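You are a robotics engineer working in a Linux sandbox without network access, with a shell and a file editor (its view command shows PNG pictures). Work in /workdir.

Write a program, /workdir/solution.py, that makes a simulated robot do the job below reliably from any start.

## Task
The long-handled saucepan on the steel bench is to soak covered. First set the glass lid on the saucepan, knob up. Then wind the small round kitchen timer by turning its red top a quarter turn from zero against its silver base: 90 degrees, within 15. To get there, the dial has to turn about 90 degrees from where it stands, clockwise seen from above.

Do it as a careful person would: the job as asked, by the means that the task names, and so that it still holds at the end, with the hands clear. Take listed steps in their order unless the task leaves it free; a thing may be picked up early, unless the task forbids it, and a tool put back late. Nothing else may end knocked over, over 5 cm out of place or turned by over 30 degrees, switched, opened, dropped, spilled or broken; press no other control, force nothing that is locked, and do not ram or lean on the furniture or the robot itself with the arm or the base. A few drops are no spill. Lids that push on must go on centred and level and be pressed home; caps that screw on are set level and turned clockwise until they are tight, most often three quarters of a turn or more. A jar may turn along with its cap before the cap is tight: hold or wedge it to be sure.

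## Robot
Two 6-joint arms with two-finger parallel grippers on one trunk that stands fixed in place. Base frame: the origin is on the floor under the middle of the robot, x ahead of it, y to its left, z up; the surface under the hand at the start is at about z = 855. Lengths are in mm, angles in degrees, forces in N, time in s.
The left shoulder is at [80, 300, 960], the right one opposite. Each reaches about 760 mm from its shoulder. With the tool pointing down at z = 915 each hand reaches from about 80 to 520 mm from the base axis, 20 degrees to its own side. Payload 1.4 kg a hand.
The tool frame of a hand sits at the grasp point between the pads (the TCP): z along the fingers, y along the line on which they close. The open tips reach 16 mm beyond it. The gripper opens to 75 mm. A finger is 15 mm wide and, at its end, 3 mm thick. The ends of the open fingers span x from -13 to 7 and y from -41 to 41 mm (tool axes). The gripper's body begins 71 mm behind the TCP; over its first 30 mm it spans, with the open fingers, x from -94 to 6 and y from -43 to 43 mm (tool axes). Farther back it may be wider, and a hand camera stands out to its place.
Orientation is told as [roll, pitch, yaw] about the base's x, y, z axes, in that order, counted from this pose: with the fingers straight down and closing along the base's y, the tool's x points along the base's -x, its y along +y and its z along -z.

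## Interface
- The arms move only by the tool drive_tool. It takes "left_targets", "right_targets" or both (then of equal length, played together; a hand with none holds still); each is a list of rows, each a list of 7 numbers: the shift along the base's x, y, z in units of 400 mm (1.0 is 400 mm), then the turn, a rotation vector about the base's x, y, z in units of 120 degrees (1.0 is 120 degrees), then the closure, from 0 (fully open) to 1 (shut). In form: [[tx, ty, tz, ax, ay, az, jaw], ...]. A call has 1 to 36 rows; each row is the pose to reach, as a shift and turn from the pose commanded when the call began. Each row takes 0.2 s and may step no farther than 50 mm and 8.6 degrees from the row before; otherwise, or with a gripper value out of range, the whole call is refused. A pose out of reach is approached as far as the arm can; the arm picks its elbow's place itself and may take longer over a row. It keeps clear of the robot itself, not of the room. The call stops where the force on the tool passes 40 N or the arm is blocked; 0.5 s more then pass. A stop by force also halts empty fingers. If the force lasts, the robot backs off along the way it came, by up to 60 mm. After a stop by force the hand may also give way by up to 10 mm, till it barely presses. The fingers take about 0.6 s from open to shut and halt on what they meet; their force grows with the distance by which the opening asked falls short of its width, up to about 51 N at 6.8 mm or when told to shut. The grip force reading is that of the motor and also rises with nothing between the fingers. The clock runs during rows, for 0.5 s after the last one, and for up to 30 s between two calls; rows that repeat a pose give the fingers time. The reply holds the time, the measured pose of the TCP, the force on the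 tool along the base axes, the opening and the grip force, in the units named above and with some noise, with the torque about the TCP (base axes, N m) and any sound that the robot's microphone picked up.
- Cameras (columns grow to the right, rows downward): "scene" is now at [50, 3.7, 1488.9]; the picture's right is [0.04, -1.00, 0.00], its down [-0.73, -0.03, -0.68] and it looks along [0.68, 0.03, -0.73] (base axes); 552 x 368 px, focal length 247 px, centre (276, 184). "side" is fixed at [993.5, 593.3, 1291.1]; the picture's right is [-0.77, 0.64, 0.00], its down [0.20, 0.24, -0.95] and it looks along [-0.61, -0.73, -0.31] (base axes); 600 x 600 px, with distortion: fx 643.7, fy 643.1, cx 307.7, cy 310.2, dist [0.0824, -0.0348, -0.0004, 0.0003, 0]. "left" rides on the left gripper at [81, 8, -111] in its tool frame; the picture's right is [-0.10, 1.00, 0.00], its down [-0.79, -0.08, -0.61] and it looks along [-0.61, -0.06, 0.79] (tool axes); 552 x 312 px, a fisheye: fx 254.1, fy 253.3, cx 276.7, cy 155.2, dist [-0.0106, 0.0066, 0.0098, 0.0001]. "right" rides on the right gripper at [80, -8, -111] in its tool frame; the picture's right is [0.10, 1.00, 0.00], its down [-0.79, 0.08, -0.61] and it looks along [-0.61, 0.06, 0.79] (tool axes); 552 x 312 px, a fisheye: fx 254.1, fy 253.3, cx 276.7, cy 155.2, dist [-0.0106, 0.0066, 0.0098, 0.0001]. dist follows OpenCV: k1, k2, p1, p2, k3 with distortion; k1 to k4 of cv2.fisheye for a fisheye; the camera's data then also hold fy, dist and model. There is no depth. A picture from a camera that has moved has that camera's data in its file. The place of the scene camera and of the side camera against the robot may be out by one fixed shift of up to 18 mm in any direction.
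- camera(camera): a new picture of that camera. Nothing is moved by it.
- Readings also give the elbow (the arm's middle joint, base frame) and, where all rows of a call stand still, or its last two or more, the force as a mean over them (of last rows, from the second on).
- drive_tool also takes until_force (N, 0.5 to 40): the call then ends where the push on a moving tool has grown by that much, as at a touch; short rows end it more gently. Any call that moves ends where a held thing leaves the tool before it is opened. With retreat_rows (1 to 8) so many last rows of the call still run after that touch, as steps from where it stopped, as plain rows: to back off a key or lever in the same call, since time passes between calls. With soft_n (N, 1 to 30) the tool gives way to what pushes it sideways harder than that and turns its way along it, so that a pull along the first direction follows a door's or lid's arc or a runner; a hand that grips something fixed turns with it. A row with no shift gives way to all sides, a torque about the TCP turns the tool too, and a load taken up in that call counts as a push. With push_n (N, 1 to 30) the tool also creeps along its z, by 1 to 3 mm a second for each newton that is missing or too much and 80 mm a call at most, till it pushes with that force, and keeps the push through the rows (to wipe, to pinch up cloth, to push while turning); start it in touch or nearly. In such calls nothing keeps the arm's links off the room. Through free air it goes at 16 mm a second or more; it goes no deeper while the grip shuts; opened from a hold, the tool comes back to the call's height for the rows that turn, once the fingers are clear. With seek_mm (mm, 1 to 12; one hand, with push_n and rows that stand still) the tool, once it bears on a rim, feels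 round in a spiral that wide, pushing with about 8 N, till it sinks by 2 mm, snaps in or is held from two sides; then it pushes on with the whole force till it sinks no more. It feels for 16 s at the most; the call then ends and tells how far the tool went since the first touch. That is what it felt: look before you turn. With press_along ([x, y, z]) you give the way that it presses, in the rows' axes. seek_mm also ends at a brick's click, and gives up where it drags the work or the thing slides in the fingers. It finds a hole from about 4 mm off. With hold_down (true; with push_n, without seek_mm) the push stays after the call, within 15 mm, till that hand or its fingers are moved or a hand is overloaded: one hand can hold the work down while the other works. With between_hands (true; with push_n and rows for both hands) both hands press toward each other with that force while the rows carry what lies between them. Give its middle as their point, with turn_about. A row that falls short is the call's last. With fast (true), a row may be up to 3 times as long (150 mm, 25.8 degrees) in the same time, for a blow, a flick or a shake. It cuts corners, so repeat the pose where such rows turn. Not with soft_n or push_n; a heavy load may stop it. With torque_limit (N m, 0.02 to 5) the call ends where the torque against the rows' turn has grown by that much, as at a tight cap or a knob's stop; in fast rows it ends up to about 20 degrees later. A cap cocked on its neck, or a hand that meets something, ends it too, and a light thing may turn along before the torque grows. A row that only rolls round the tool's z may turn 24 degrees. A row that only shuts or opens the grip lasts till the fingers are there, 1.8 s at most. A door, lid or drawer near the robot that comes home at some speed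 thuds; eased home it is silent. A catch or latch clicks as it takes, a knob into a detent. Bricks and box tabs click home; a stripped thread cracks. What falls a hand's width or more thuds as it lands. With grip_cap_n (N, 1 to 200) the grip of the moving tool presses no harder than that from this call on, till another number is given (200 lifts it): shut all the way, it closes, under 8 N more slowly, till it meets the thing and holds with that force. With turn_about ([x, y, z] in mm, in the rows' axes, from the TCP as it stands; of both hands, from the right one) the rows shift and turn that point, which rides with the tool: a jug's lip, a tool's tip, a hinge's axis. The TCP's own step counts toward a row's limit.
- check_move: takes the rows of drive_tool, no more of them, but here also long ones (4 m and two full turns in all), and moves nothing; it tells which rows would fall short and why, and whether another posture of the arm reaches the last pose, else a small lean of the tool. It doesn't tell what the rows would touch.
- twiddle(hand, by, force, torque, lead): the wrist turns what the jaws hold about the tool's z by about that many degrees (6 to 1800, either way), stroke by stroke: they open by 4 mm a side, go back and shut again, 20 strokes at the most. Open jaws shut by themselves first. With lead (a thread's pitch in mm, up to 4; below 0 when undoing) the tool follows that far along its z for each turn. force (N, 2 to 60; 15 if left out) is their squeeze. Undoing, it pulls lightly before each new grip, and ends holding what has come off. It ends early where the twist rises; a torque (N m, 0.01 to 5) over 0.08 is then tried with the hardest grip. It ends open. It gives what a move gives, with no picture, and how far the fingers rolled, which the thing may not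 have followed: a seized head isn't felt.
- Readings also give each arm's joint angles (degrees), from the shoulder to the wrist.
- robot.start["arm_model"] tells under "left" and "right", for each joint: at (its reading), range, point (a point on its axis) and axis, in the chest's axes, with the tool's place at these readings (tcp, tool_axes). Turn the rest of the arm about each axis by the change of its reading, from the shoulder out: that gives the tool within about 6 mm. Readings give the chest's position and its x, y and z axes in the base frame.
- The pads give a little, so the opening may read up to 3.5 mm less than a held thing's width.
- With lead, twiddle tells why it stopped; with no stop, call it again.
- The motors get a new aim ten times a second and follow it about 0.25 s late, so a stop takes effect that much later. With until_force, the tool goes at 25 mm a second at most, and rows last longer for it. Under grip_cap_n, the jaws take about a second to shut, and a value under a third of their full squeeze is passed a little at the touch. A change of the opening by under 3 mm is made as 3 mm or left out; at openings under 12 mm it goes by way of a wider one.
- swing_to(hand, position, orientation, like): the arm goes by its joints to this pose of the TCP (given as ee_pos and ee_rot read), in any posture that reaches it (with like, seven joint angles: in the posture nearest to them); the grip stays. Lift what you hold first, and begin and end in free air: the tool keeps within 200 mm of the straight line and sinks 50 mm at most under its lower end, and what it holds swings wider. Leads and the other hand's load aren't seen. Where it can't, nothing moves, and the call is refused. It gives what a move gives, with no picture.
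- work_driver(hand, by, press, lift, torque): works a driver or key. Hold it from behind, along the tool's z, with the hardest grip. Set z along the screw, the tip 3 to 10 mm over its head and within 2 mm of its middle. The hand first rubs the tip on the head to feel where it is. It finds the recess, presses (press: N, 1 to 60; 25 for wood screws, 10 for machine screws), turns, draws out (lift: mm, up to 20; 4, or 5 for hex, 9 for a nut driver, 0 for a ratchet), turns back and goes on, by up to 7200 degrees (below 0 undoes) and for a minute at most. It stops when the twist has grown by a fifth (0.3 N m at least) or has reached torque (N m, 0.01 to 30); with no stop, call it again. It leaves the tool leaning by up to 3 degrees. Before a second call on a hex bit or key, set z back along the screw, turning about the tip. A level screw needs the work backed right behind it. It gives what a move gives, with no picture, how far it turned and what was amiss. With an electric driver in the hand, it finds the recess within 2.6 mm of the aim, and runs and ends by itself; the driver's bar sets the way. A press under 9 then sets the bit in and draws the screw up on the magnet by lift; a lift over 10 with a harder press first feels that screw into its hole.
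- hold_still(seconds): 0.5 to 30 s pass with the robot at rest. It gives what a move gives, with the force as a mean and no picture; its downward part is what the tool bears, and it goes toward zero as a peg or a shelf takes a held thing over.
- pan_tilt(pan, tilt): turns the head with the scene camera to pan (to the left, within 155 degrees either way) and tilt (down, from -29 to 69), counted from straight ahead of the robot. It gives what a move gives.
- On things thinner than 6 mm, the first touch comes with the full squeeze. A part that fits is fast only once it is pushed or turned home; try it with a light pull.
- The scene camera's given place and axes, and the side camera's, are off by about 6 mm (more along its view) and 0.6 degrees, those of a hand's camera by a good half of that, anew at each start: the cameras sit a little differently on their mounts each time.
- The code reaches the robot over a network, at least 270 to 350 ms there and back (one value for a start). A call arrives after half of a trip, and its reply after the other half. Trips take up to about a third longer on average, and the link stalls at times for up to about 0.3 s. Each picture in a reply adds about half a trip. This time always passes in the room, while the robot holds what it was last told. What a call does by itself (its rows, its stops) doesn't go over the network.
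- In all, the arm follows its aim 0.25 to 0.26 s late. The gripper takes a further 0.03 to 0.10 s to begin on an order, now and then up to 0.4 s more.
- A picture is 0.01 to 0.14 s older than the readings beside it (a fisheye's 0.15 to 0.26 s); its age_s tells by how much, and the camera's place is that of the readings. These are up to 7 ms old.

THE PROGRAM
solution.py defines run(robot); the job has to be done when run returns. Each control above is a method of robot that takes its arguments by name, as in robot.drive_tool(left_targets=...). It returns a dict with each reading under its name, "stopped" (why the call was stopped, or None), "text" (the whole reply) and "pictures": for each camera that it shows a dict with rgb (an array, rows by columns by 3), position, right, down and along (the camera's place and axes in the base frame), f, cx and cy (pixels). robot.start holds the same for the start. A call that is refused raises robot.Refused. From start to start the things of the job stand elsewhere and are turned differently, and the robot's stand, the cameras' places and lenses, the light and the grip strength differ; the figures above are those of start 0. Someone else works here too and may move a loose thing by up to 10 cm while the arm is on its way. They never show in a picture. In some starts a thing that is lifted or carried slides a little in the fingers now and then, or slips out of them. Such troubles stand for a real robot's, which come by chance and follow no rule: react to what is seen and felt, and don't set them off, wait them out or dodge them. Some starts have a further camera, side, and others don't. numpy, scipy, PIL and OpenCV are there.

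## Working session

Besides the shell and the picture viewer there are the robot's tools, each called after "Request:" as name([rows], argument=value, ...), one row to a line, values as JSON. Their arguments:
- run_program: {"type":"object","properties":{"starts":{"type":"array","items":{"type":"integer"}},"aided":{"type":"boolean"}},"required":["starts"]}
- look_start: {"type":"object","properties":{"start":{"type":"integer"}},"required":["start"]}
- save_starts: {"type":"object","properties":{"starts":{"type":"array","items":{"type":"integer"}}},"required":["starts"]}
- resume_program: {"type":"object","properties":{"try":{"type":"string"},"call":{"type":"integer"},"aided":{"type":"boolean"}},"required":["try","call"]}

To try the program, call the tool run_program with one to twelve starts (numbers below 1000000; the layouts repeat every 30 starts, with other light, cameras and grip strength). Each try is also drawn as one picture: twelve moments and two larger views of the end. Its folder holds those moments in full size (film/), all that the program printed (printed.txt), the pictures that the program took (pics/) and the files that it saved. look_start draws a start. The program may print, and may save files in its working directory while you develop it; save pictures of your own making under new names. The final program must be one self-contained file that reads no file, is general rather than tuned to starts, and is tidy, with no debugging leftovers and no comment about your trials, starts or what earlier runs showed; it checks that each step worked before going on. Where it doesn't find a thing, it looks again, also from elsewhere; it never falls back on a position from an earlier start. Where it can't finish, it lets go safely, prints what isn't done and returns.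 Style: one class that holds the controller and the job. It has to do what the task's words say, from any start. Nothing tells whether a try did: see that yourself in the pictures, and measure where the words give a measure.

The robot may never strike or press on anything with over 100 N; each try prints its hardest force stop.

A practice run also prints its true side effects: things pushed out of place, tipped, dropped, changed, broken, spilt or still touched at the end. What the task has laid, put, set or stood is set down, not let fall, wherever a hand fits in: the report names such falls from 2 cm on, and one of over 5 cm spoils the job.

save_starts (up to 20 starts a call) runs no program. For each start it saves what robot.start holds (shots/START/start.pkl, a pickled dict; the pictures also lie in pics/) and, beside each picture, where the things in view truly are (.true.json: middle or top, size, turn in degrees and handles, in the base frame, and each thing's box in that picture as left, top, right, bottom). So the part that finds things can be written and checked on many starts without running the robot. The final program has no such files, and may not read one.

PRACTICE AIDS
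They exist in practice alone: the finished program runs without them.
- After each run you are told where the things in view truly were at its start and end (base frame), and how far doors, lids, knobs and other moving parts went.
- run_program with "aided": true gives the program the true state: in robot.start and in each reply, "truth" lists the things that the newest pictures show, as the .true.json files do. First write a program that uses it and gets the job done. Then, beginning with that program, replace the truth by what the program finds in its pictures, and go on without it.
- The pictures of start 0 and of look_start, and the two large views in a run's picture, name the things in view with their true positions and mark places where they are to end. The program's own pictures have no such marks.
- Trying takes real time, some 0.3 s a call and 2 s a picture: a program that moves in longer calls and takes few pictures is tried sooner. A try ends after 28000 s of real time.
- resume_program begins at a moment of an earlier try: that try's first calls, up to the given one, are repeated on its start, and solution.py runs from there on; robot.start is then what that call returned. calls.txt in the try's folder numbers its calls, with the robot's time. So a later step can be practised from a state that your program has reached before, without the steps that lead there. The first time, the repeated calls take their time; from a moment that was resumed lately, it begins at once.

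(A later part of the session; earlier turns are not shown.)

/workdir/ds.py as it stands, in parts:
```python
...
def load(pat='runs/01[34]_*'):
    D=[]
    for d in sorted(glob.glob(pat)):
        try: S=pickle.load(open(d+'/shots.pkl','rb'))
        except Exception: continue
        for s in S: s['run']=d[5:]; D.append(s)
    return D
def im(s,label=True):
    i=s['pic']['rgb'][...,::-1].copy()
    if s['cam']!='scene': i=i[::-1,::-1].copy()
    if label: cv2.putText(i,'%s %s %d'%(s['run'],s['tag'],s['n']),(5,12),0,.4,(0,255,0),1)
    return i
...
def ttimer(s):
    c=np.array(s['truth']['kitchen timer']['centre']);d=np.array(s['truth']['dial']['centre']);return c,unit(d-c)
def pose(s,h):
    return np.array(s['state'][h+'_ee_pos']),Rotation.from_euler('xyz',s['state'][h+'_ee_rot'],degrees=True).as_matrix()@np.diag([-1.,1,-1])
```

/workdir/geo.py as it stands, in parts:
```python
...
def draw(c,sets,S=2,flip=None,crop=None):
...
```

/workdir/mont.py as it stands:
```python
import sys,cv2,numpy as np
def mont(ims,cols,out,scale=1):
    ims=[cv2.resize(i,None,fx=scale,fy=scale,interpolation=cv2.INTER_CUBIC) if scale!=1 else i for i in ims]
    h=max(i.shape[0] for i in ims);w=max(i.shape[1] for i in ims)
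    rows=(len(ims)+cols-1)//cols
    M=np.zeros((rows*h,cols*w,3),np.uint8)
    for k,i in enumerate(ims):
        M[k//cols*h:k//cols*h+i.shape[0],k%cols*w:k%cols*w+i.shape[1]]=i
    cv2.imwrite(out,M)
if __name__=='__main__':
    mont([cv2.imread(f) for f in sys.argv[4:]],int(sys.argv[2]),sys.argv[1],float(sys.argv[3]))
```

View /workdir/v/a.png

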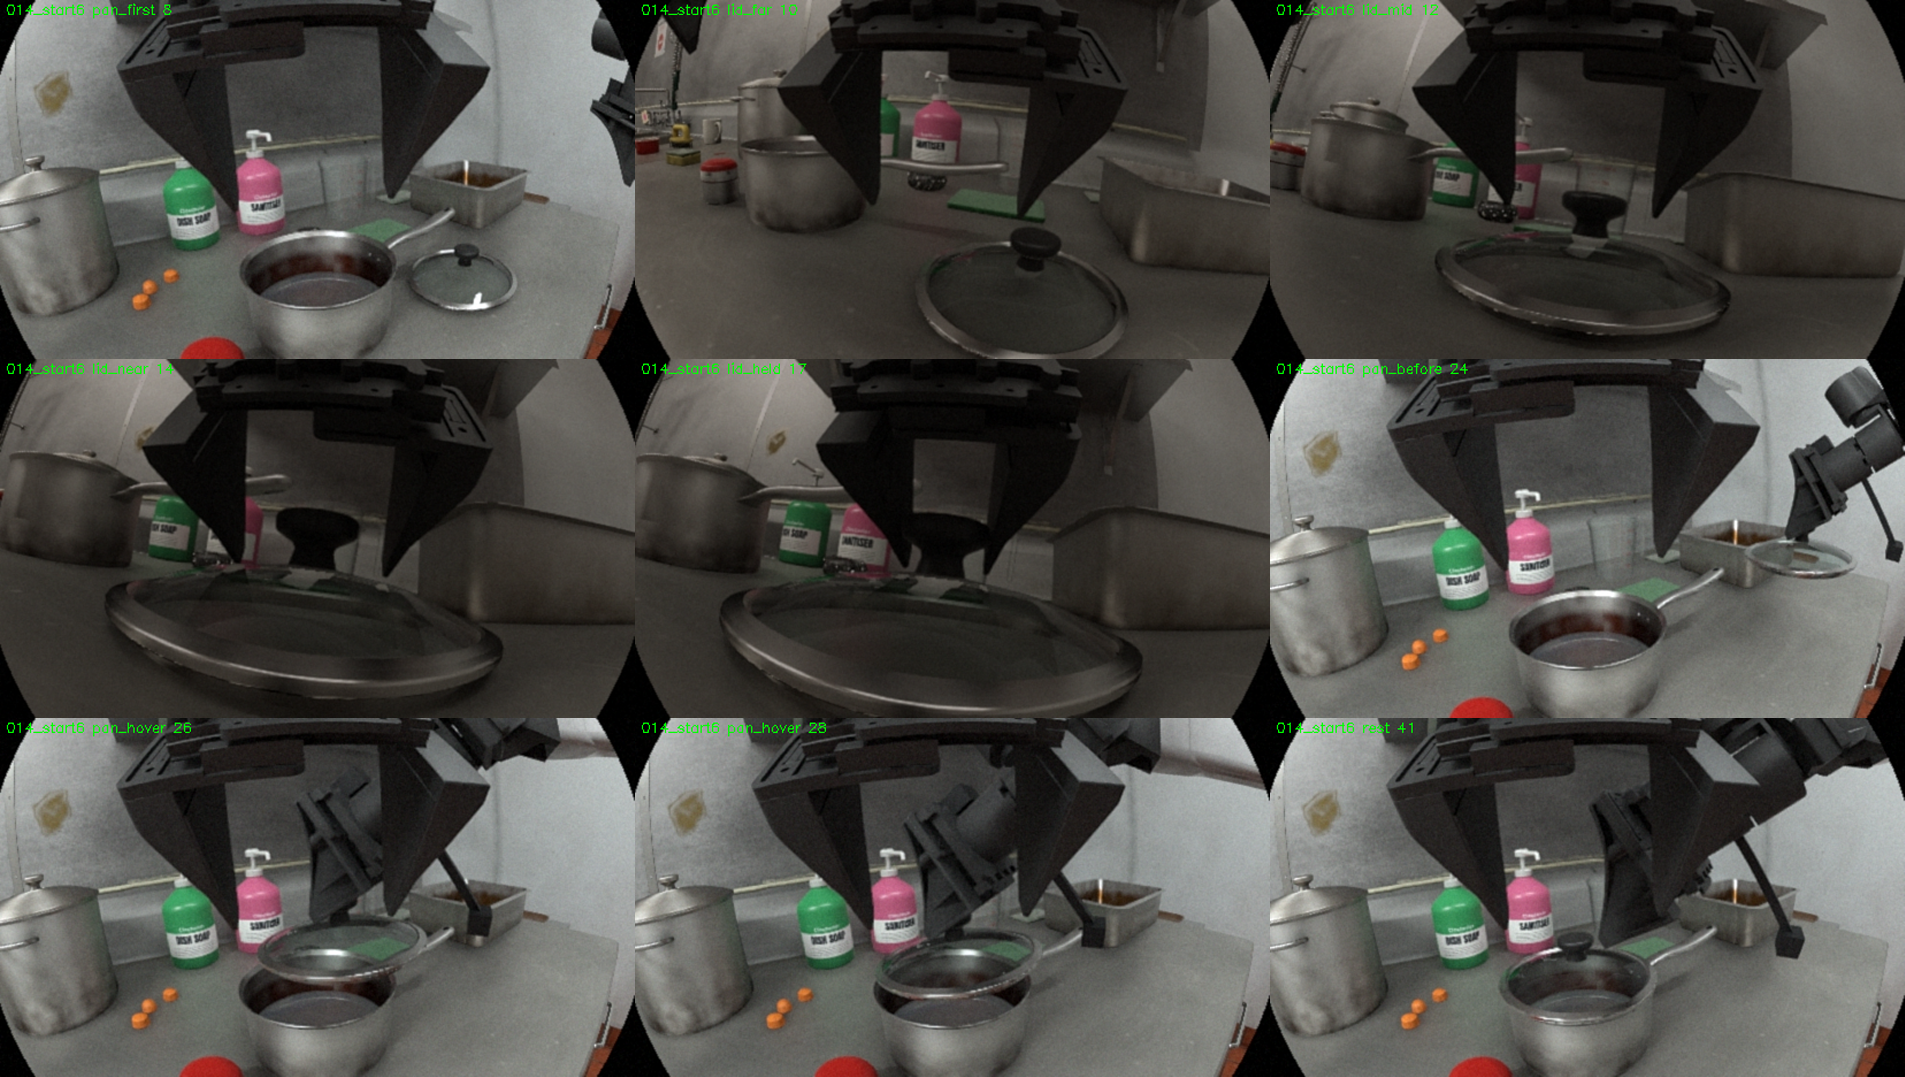

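View /workdir/v/b.png

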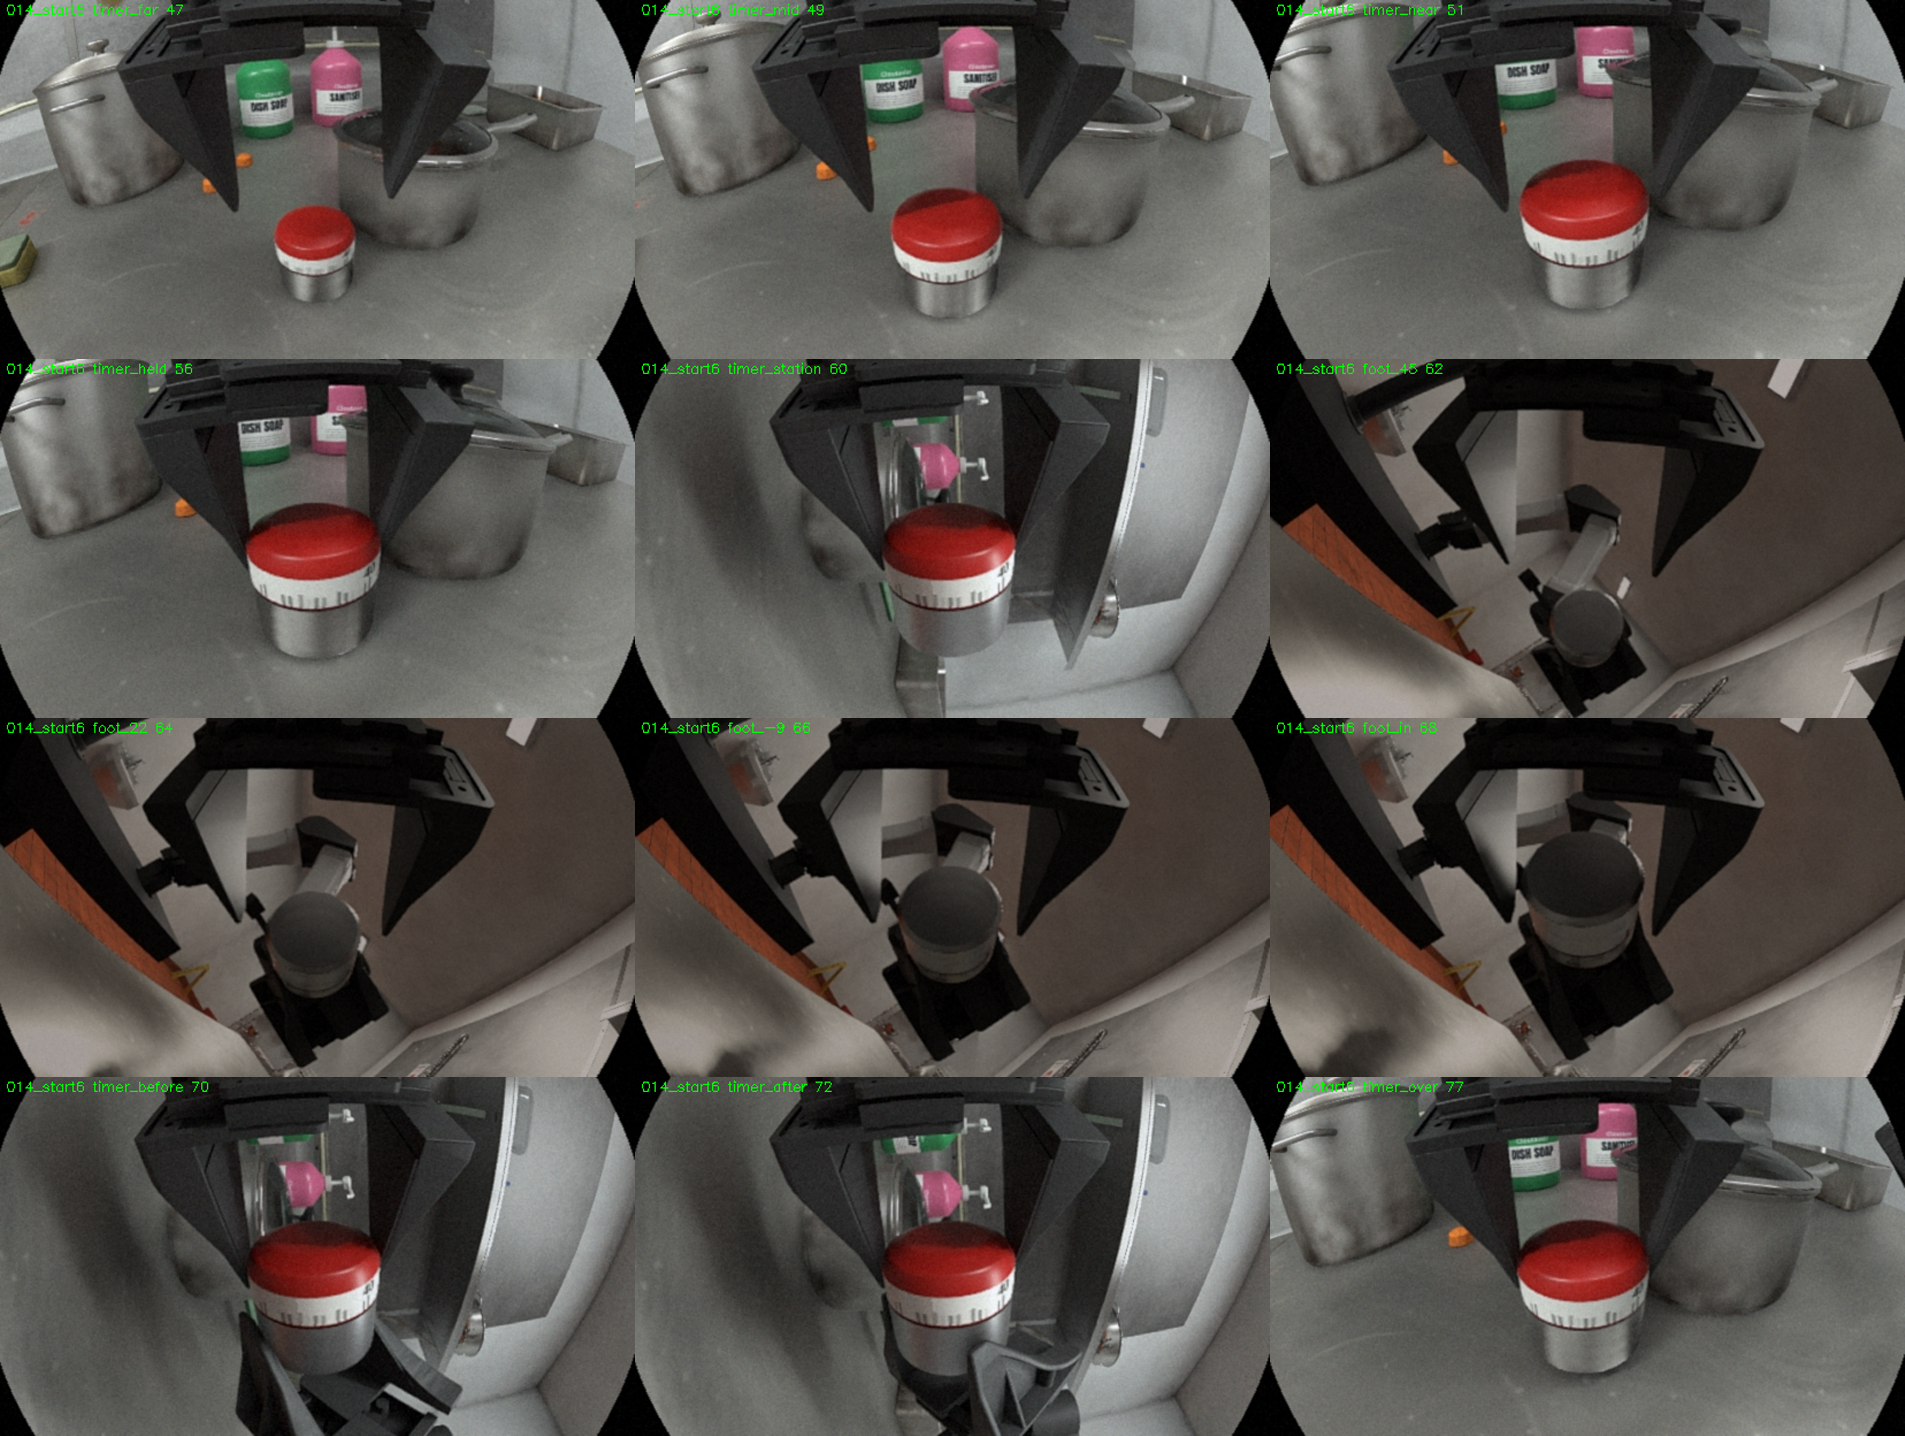

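```bash
cd /workdir; python3 - <<'E'
from ds import *
np.set_printoptions(precision=1,suppress=True,linewidth=220)
D=load()
runs=sorted({s['run'] for s in D})
for r in runs:
    S={s['tag']:s for s in D if s['run']==r}
    if 'timer_after' not in S: continue
    out=[r]
    for tag in ['foot_in','timer_before','timer_after']:
        s=S[tag];c,a=ttimer(s);pr,Rr=pose(s,'right');pl,Rl=pose(s,'left')
        out+=[tag[-6:],'baseInR',Rr.T@(c-pr),'LinR',Rr.T@(pl-pr),'w',s['state']['left_width'],s['state']['right_width']]
    out+=['dial',S['timer_after']['truth']['dial']['now']]
    print(*out)
E
grep -n -B8 -A4 wound runs/014_start26/debug.txt | cut -c1-260
```

```text
013_start0 oot_in baseInR [-0.2  0.3  8.1] LinR [-5.3  2.  39.5] w 61.0 74.9 before baseInR [-0.2  4.6  7.8] LinR [-5.7  6.5 39.3] w 61.0 60.8 _after baseInR [7.1 4.9 5.8] LinR [ 9.8  9.8 37.1] w 61.0 60.8 dial 90.9
013_start1 oot_in baseInR [0.2 0.1 7.9] LinR [-0.5  1.7 42.3] w 61.0 75.0 before baseInR [-0.9  2.9  7.4] LinR [-1.   4.5 41.6] w 61.0 60.8 _after baseInR [-1.3 -0.3  9.1] LinR [ 0.7  0.2 42.4] w 61.0 60.8 dial 91.4
013_start2 oot_in baseInR [ 0.1 -0.5  8.5] LinR [-7.5  2.5 48. ] w 61.1 74.7 before baseInR [-1.3  0.4  8.1] LinR [-9.2  2.5 47.6] w 61.1 61.4 _after baseInR [-6.4 -4.9 11.3] LinR [-4.1  2.9 49.9] w 61.1 61.4 dial 92.0
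013_start3 oot_in baseInR [2.  1.9 8.5] LinR [-6.1  7.2 56.7] w 60.3 75.1 before baseInR [1.6 0.3 8.3] LinR [-7.2  6.1 56.4] w 60.3 60.9 _after baseInR [-23.8 -15.2  10.5] LinR [-19.7  -8.7  58.6] w 60.3 60.3 dial 89.5
013_start4 oot_in baseInR [0.8 1.9 6.1] LinR [-5.2  0.1 45.7] w 61.1 75.0 before baseInR [-0.4  2.   6.5] LinR [-6.5  0.5 45.9] w 61.1 61.1 _after baseInR [7.  4.4 6.4] LinR [ 5.7 10.5 45.3] w 61.1 61.1 dial 91.1
013_start5 oot_in baseInR [0.8 2.2 8.1] LinR [ 8.4 -3.8 51.3] w 60.8 74.9 before baseInR [-0.9  0.4  7.3] LinR [ 6.4 -6.  50.5] w 60.8 61.2 _after baseInR [5.2 1.2 5.8] LinR [ 0.3 -5.2 49.5] w 60.8 60.8 dial 94.9
014_start11 oot_in baseInR [-2.   1.4  8.4] LinR [-23.7  11.1  40.1] w 61.3 75.0 before baseInR [-2.   1.   8.1] LinR [-23.7  10.9  39.9] w 61.3 61.2 _after baseInR [-14.7 -11.4  11.9] LinR [-1.   9.1 44. ] w 61.3 61.2 dial 84.5
014_start12 oot_in baseInR [-0.2  1.2  9.6] LinR [13.5 -1.6 57.7] w 60.9 75.0 before baseInR [-1.4  5.9  8.9] LinR [12.4  2.9 57. ] w 60.9 60.5 _after baseInR [-16.  -10.5  10. ] LinR [-17.8 -23.8  55.3] w 60.9 60.5 dial 92.3
014_start14 oot_in baseInR [-0.1 -1.9  9.3] LinR [ 22.7 -10.   58.8] w 60.5 74.7 before baseInR [-1.1  1.6  8.8] LinR [21.4 -6.5 58.7] w 60.5 58.9 _after baseInR [18.7 13.3  8. ] LinR [11.9 -7.8 58.8] w 60.5 58.6 dial 93.2
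014_start15 oot_in baseInR [-0.3  0.2  8.2] LinR [ 20.5 -10.4  51.9] w 60.8 75.0 before baseInR [-0.   0.6  8. ] LinR [20.7 -9.8 51.7] w 60.8 61.8 _after baseInR [6.2 3.8 8.1] LinR [ -3.8 -16.2  51.2] w 60.8 61.5 dial 92.0
014_start17 oot_in baseInR [-0.5 -0.8  6.4] LinR [-4.8 -0.1 42.6] w 60.9 74.8 before baseInR [-0.5 -1.1  6.4] LinR [-4.8 -0.4 42.5] w 60.9 61.0 _after baseInR [5.6 1.8 7.5] LinR [ 6.6  5.5 43. ] w 60.9 60.9 dial 91.3
014_start20 oot_in baseInR [-1.8 -1.1  7.3] LinR [-12.3   2.   45.7] w 61.2 74.6 before baseInR [-2.8  1.1  7.1] LinR [-12.6   4.5  45.6] w 61.2 60.5 _after baseInR [-20.1 -15.6  10.4] LinR [-16.5  -4.9  47.1] w 60.7 60.5 dial 90.7
014_start25 oot_in baseInR [-0.4 -0.9  8.9] LinR [ 17.3 -11.6  51.4] w 60.5 75.0 before baseInR [-0.5  2.1  8.1] LinR [18.  -8.6 50.8] w 60.5 62.4 _after baseInR [2.9 1.2 8.8] LinR [ -9.  -17.1  50.3] w 60.5 61.9 dial 94.6
014_start26 oot_in baseInR [1.9 2.3 7.3] LinR [-11.8   6.9  41. ] w 61.0 74.9 before baseInR [-1.   3.5  7.1] LinR [-13.7   7.8  40.7] w 61.0 60.8 _after baseInR [-19.9 -15.5   7.6] LinR [-15.2  -2.7  42.3] w 60.8 60.3 dial 77.5
014_start6 oot_in baseInR [ 1.2 -0.1  8.3] LinR [-5.   4.  42.4] w 61.0 74.9 before baseInR [ 0.3 -0.1  8.9] LinR [-5.8  3.8 42. ] w 61.0 61.0 _after baseInR [-13.6 -14.3   9.7] LinR [-9.9 -8.3 43.2] w 61.0 61.0 dial 88.1
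014_start9 oot_in baseInR [ 0.  -0.   8.7] LinR [ 6.4  0.5 50.6] w 61.0 75.1 before baseInR [-3.   2.8  7.7] LinR [ 3.5  2.4 50. ] w 61.0 61.0 _after baseInR [-10.   -5.    9.3] LinR [ -8.  -10.7  49.8] w 61.0 61.0 dial 92.3
106-110 147.1 left [-106.2 -166.7   41.7] [-89.4  10.4  -0.7] 1.0 -> [ 452.2   81.1 1030.1] [-89.3, 0.5, 20.0] 61.0 F [0.7, 0.4, 0.2] | lid [641.0, 97.0, 971.0] 0 pan [640.4  96. ] tim [462.0, 46.0, 1024.0] 90 -0.0 
107-111 148.5 left [ -6.8  -1.1 -30.1] [0. 0. 0.] 1.0 -> [443.4  80.  998.6] [-89.1, 0.9, 19.8] 61.0 F [0.0, 1.2, 0.5] | lid [641.0, 97.0, 971.0] 0 pan [640.4  96. ] tim [453.0, 46.0, 992.0] 90 -0.0 
108-113 154.3 right [ 76.1 296.6 -44.6] [  2.2 -89.3 108.8] 0.0 -> [425.6 -86.5 996.7] [-90.2, -44.7, 174.5] 74.9 F [-4.1, -1.2, 1.3] | lid [641.0, 97.0, 971.0] 0 pan [640.4  96. ] tim [453.0, 45.0, 992.0] 90 -0.0 
109-115 156.9 right [22.  69.7 -5.2] [ 0.3 -0.   0.6] 0.0 -> [446.9 -17.1 994.7] [-90.7, -43.9, 176.0] 74.9 F [-3.1, -0.9, 0.9] | lid [641.0, 97.0, 971.0] 0 pan [640.4  96. ] tim [453.0, 45.0, 992.0] 90 -0.0 
110-117 158.8 right [ 2.7 23.3 -3. ] [-0.1  0.  -0.5] 0.0 -> [449.5   5.7 990. ] [-90.7, -44.2, 175.5] 74.9 F [-2.8, -1.7, 0.5] | lid [641.0, 97.0, 971.0] 0 pan [640.4  96. ] tim [453.0, 45.0, 992.0] 90 -0.0 
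111-119 161.0 right [ 2.8 31.3  1.9] [-0.1  0.  -0. ] 0.0 -> [452.6  37.7 993.9] [-91.1, -43.8, 175.8] 74.9 F [-2.8, -2.0, 1.7] | lid [641.0, 97.0, 971.0] 0 pan [640.4  96. ] tim [453.0, 45.0, 991.0] 90 -0.0 
112-121 163.7 right [0. 0. 0.] [0. 0. 0.] 1.0 -> [453.5  37.6 992.8] [-90.7, -43.8, 175.3] 60.8 F [-1.0, -1.5, 1.0] | lid [641.0, 97.0, 971.0] 0 pan [640.4  96. ] tim [451.0, 45.0, 991.0] 90 -0.0 
113-123 168.2 right [0. 0. 0.] [ 8.4 92.6  0.8] 1.0 -> [436.8  41.8 989.5] [90.7, -43.5, -1.3] 60.3 F [-7.1, -1.8, 0.1] | lid [641.0, 97.0, 971.0] 0 pan [640.4  96. ] tim [462.0, 49.0, 992.0] 90 77.5 
114:   # wound 91.1
115-125 170.2 right [0. 0. 0.] [0. 0. 0.] 0.0 -> [442.8  40.5 990.5] [90.8, -42.8, -3.2] 75.0 F [-6.4, -2.0, 1.7] | lid [641.0, 97.0, 971.0] 0 pan [640.4  96. ] tim [457.0, 47.0, 991.0] 89 77.6 
116-126 172.0 right [  -9.6 -109.6   -0.8] [0. 0. 0.] 0.0 -> [445.1 -67.7 987. ] [90.8, -42.6, -5.7] 75.0 F [3.1, 0.7, -1.2] | lid [641.0, 97.0, 971.0] 0 pan [640.4  96. ] tim [454.0, 44.0, 990.0] 89 77.6 
117-127 175.7 left [112.8 166.6 -27.8] [89.2 -9.9 -2.4] 1.0 -> [550.5 246.5 969.7] [-0.9, -23.1, -6.7] 60.8 F [-5.3, 0.8, -3.2] | lid [641.0, 97.0, 971.0] 0 pan [640.4  96. ] tim [553.0, 248.0, 932.0] 2 77.5 
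118-128 177.2 left [ 25.6  -2.5 -42.3] [ 0.6 -1.8  1. ] 1.0 -> [575.3 244.6 931.3] [0.2, -24.9, -6.7] 60.8 F [5.6, -0.5, 1.3] | lid [641.0, 97.0, 971.0] 0 pan [640.4  96. ] tim [578.0, 246.0, 893.0] 1 77.5 
```

```bash
cd /workdir; python3 -c "
from ds import *
D=load()
L=[]
for r in ['014_start26','014_start11','014_start9','013_start0']:
    S={s['tag']:s for s in D if s['run']==r}
    for t in ['timer_held','foot_in','timer_before','timer_after']:
        i=im(S[t],0)[70:312,150:400].copy(); i=(255*(i/255.)**.7).astype('uint8'); cv2.putText(i,r+' '+t,(5,12),0,.4,(0,255,0),1);L.append(i)
mont(L,4,'v/a.png',1.6)
"
```

```text
(no output)
```

View /workdir/v/a.png

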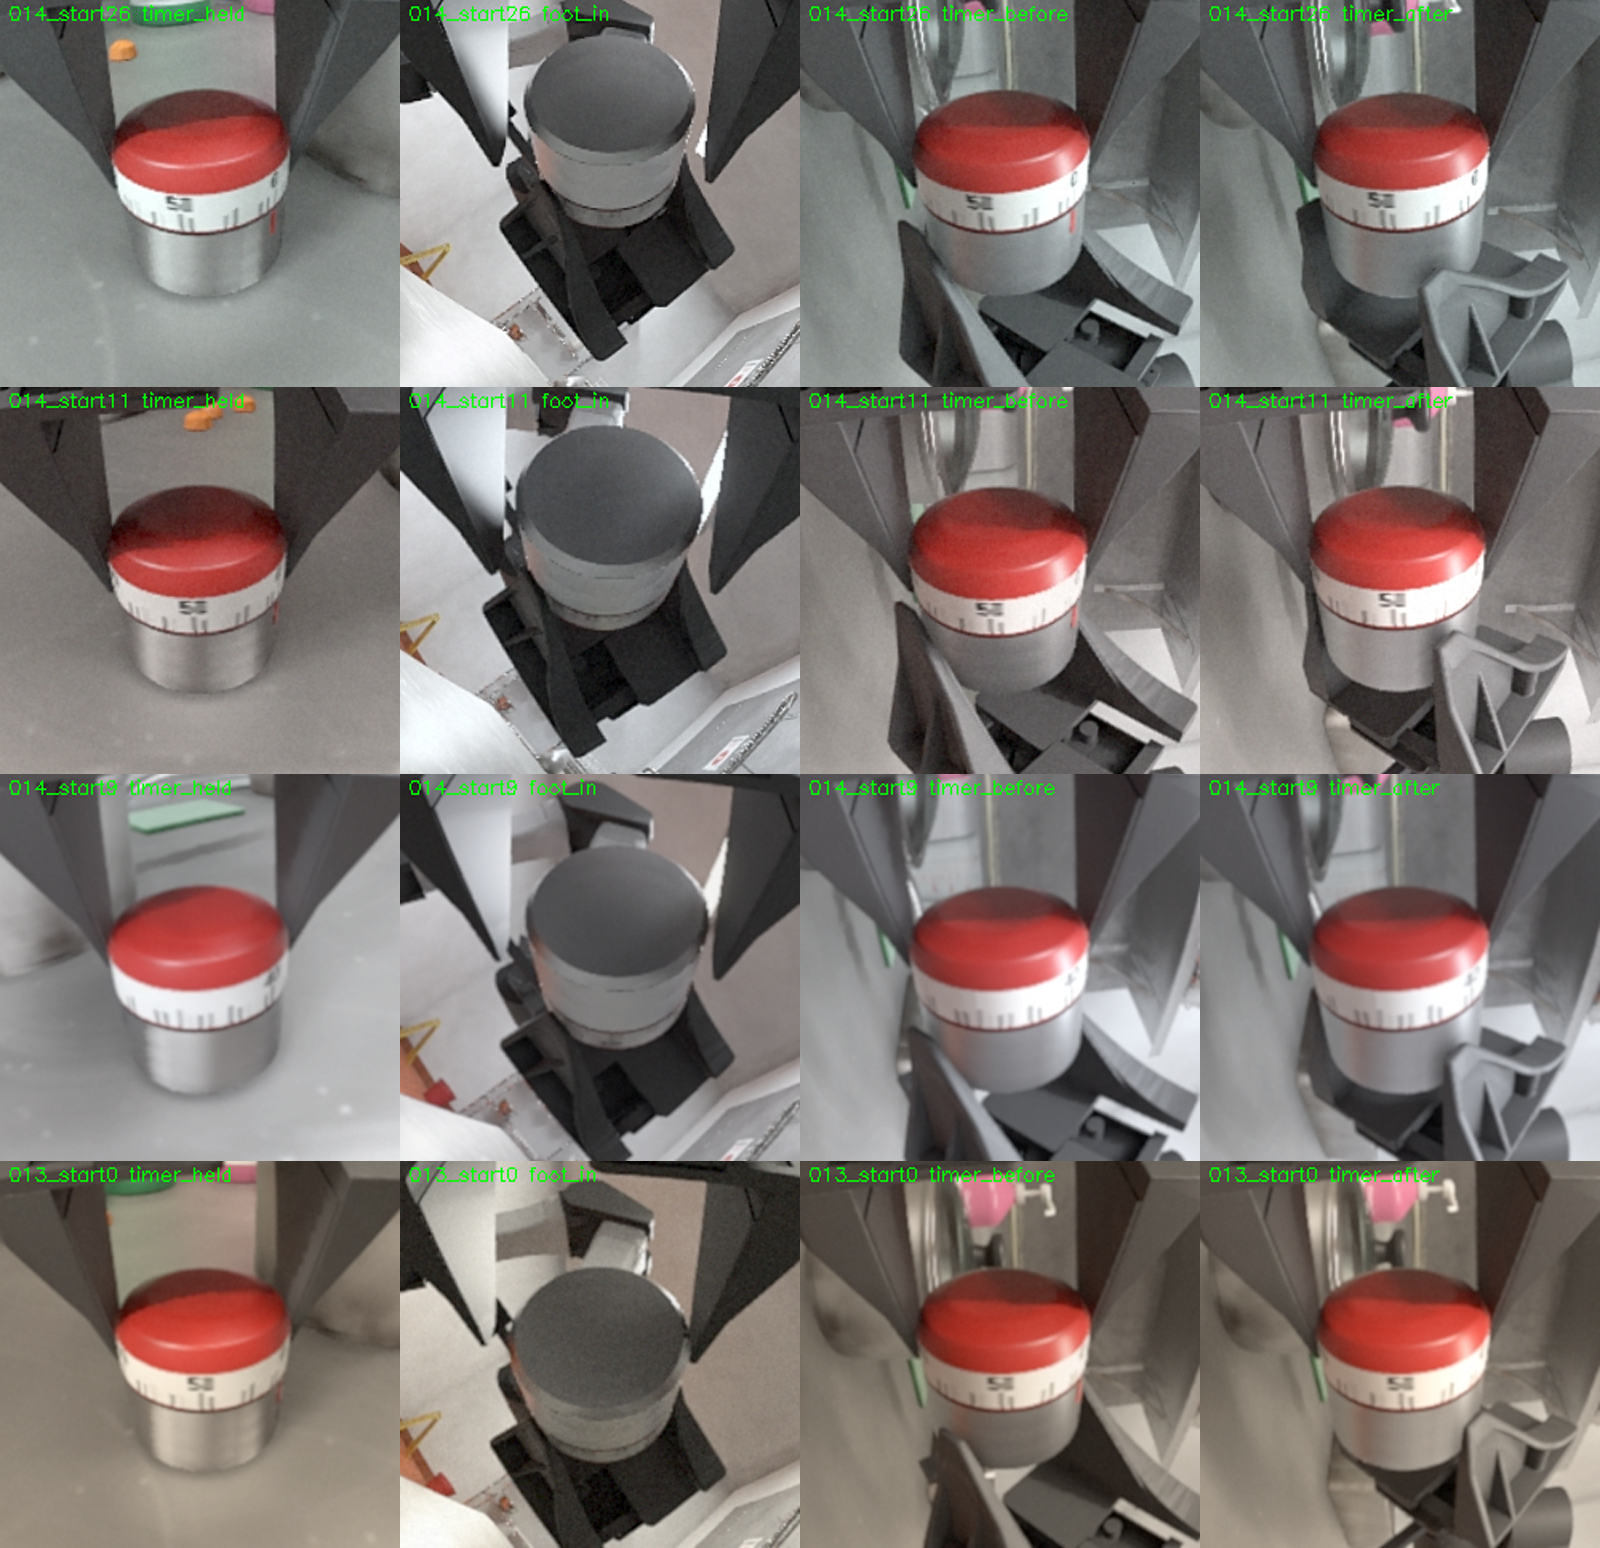

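```bash
cd /workdir; python3 - <<'E'
from ds import *
from geo import *
import json
L=[]
for st in [0,1,2,3]:
    S=pickle.load(open(f'shots/{st}/start.pkl','rb'))
    for h in ['left','right']:
        c=S['pictures'][h];p=np.array(S[h+'_ee_pos']);R=Rotation.from_euler('xyz',S[h+'_ee_rot'],degrees=True).as_matrix()@np.diag([-1.,1,-1])
        P=[[x,y,z] for y in(-37.5,37.5) for x,z in [(0,0),(0,16),(7,16),(-7,16),(7,0),(7,-10),(7,-20)]]
        i=draw(c,[p+np.array(P)@R.T],S=3,crop=(150,100,400,260));L.append(i)
        print(h,(R.T@(np.array(c['position'])-p)).round(1),c['f'],c['cx'])
mont(L,2,'v/a.png')
y=[]
for st in range(30):
    T=json.load(open(f'shots/{st}/pics/000_scene.true.json'))
    T=T if isinstance(T,list) else T['things'] if 'things' in T else T
    for t in T:
        if t['name']=='kitchen timer': y.append((st,t['centre'][:2],t['yaw']))
print(y)
E
```

```text
left [  80.1    7.6 -111.6] 254.1 276.7
right [  80.2   -6.8 -110.1] 254.1 276.7
left [  81.     7.8 -111.1] 254.1 276.7
right [  79.8   -8.7 -110.3] 254.1 276.7
left [  80.2    7.6 -111.2] 254.1 276.7
right [  80.3   -7.  -110.4] 254.1 276.7
left [  80.7    6.9 -111.4] 254.1 276.7
right [  79.2   -7.3 -109.9] 254.1 276.7
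[(0, [561.0, 158.0], -51.0), (1, [359.0, 213.0], 37.0), (2, [480.0, 186.0], 113.0), (3, [456.0, 228.0], 163.0), (4, [429.0, 177.0], 37.0), (5, [381.0, 161.0], -138.0), (6, [576.0, 145.0], 59.0), (7, [472.0, 144.0], 2.0), (8, [381.0, 37.0], -171.0), (9, [451.0, 68.0], 43.0), (10, [416.0, 213.0], -106.0), (11, [542.0, 325.0], -32.0), (12, [431.0, 105.0], 174.0), (13, [393.0, 147.0], 24.0), (14, [491.0, 87.0], -52.0), (15, [483.0, -11.0], -178.0), (16, [427.0, 165.0], 134.0), (17, [566.0, 218.0], -154.0), (18, [525.0, 274.0], 44.0), (19, [440.0, 208.0], 125.0), (20, [483.0, 34.0], 134.0), (21, [504.0, 107.0], -13.0), (22, [399.0, 64.0], -171.0), (23, [438.0, 211.0], -16.0), (24, [416.0, 142.0], -6.0), (25, [349.0, 139.0], -78.0), (26, [577.0, 245.0], -53.0), (27, [422.0, 188.0], -20.0), (28, [407.0, 208.0], -175.0), (29, [350.0, 195.0], 79.0)]
```

View /workdir/v/a.png

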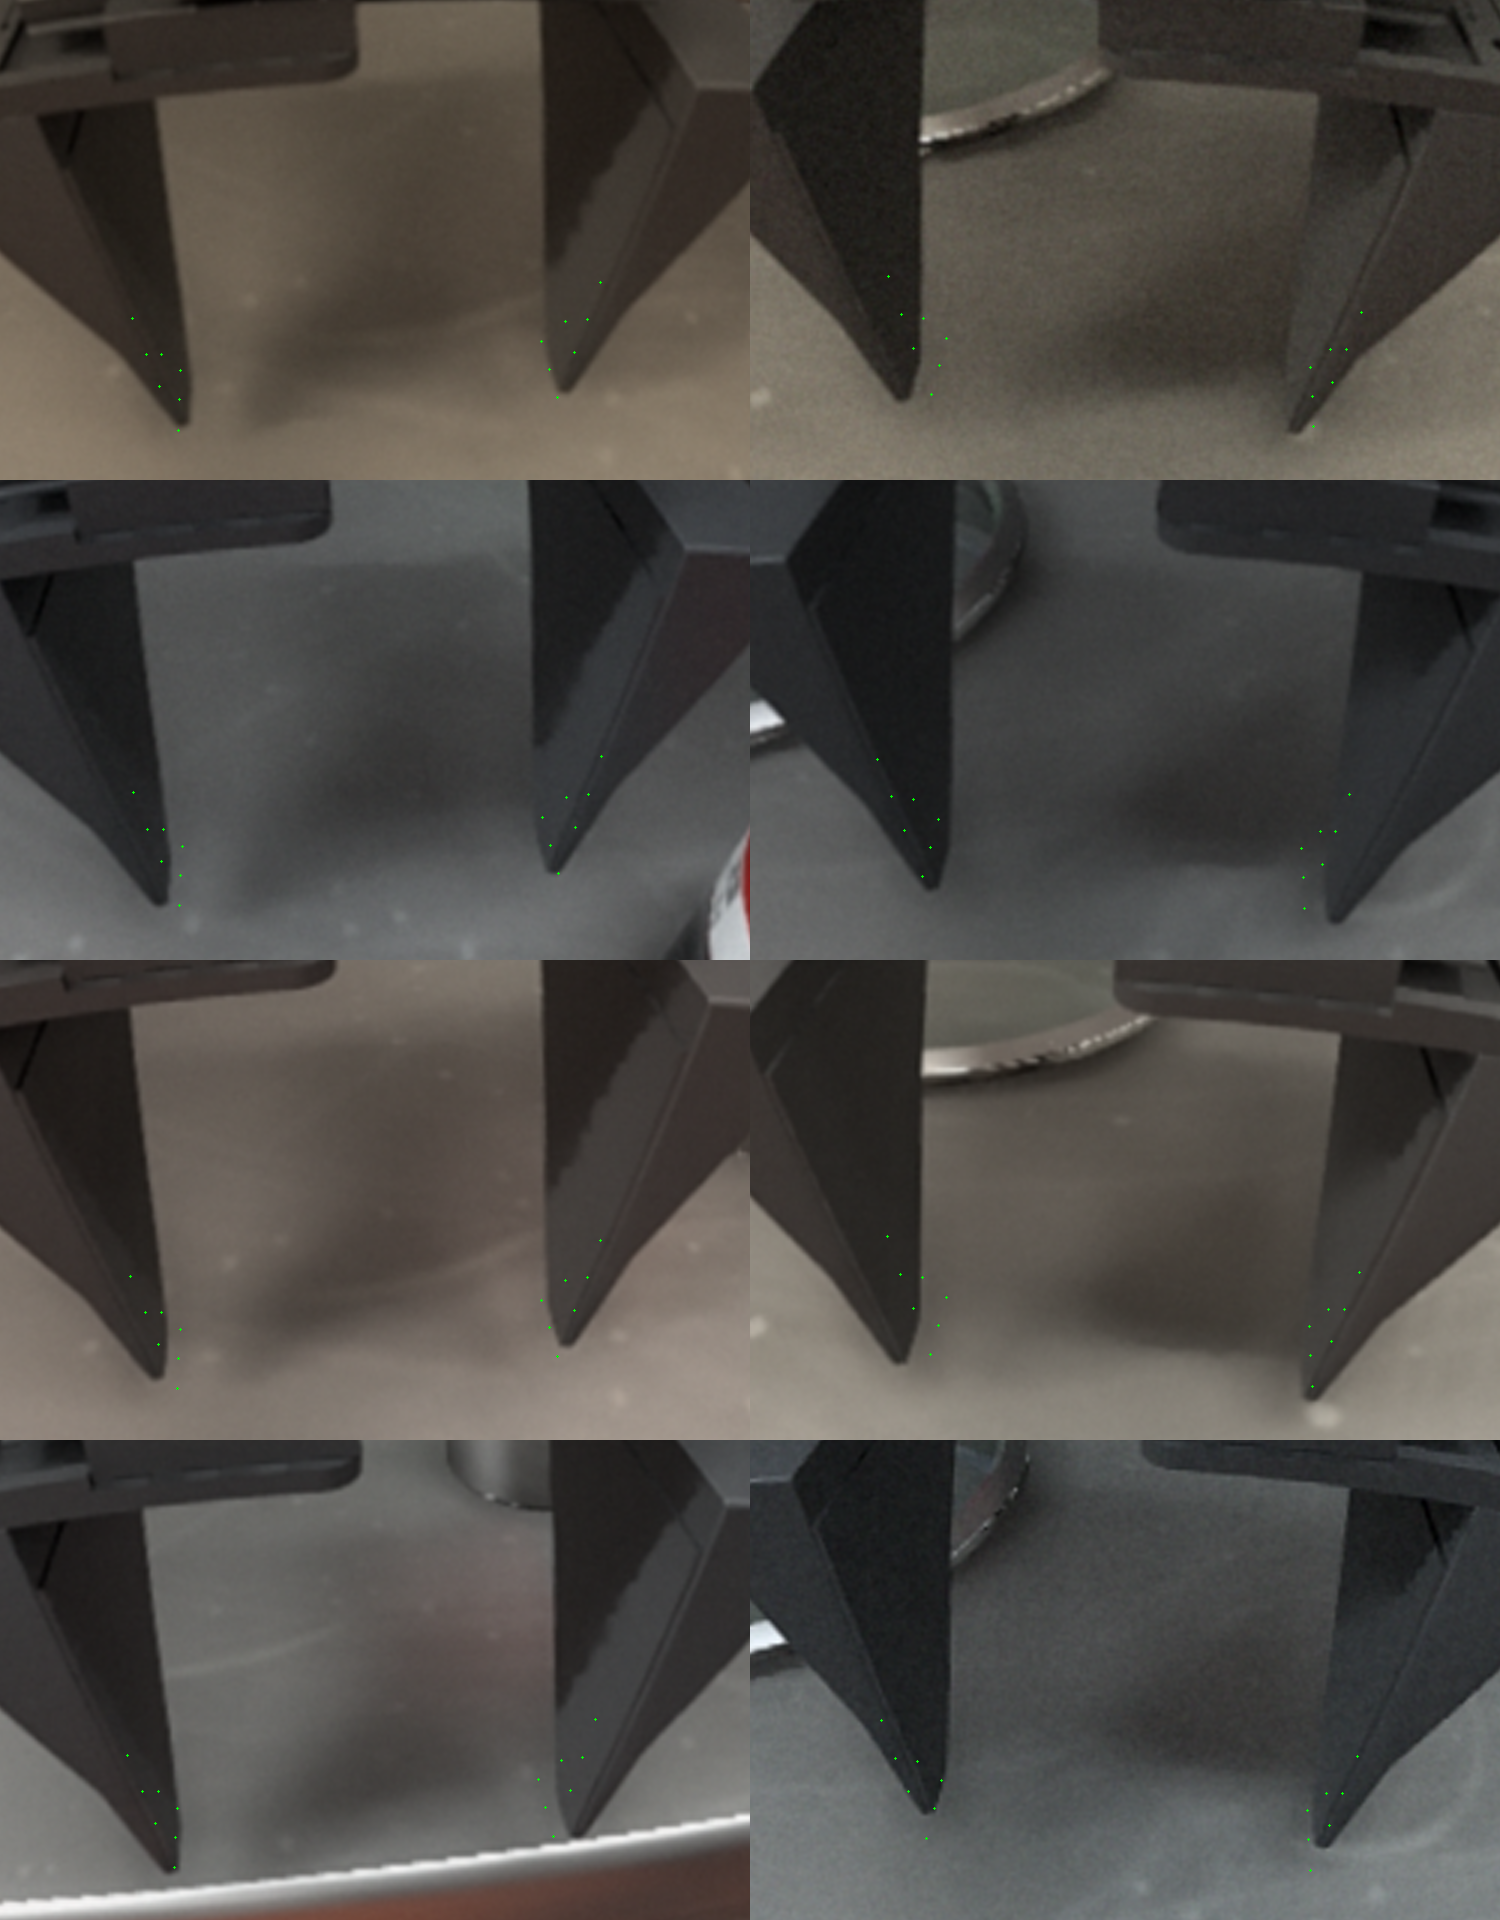

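```bash
cd /workdir; python3 -c "
from ds import *
D=load()
L=[]
for r in ['014_start26','014_start9','013_start0']:
    S={s['tag']:s for s in D if s['run']==r}
    for t in ['lid_far','lid_mid']:
        i=im(S[t],0)[130:312,110:440].copy(); i=(255*(i/255.)**.7).astype('uint8'); cv2.putText(i,r+' '+t,(5,12),0,.4,(0,255,0),1);L.append(i)
mont(L,2,'v/a.png',2.8)
L=[]
for r in ['014_start26','014_start9','013_start0']:
    S={s['tag']:s for s in D if s['run']==r}
    for t in ['pan_before','pan_hover','rest']:
        i=im(S[t],0)[140:312,180:380].copy(); i=(255*(i/255.)**.8).astype('uint8'); cv2.putText(i,r+' '+t,(5,12),0,.4,(0,255,0),1);L.append(i)
mont(L,3,'v/b.png',3.1)
"
```

```text
(no output)
```

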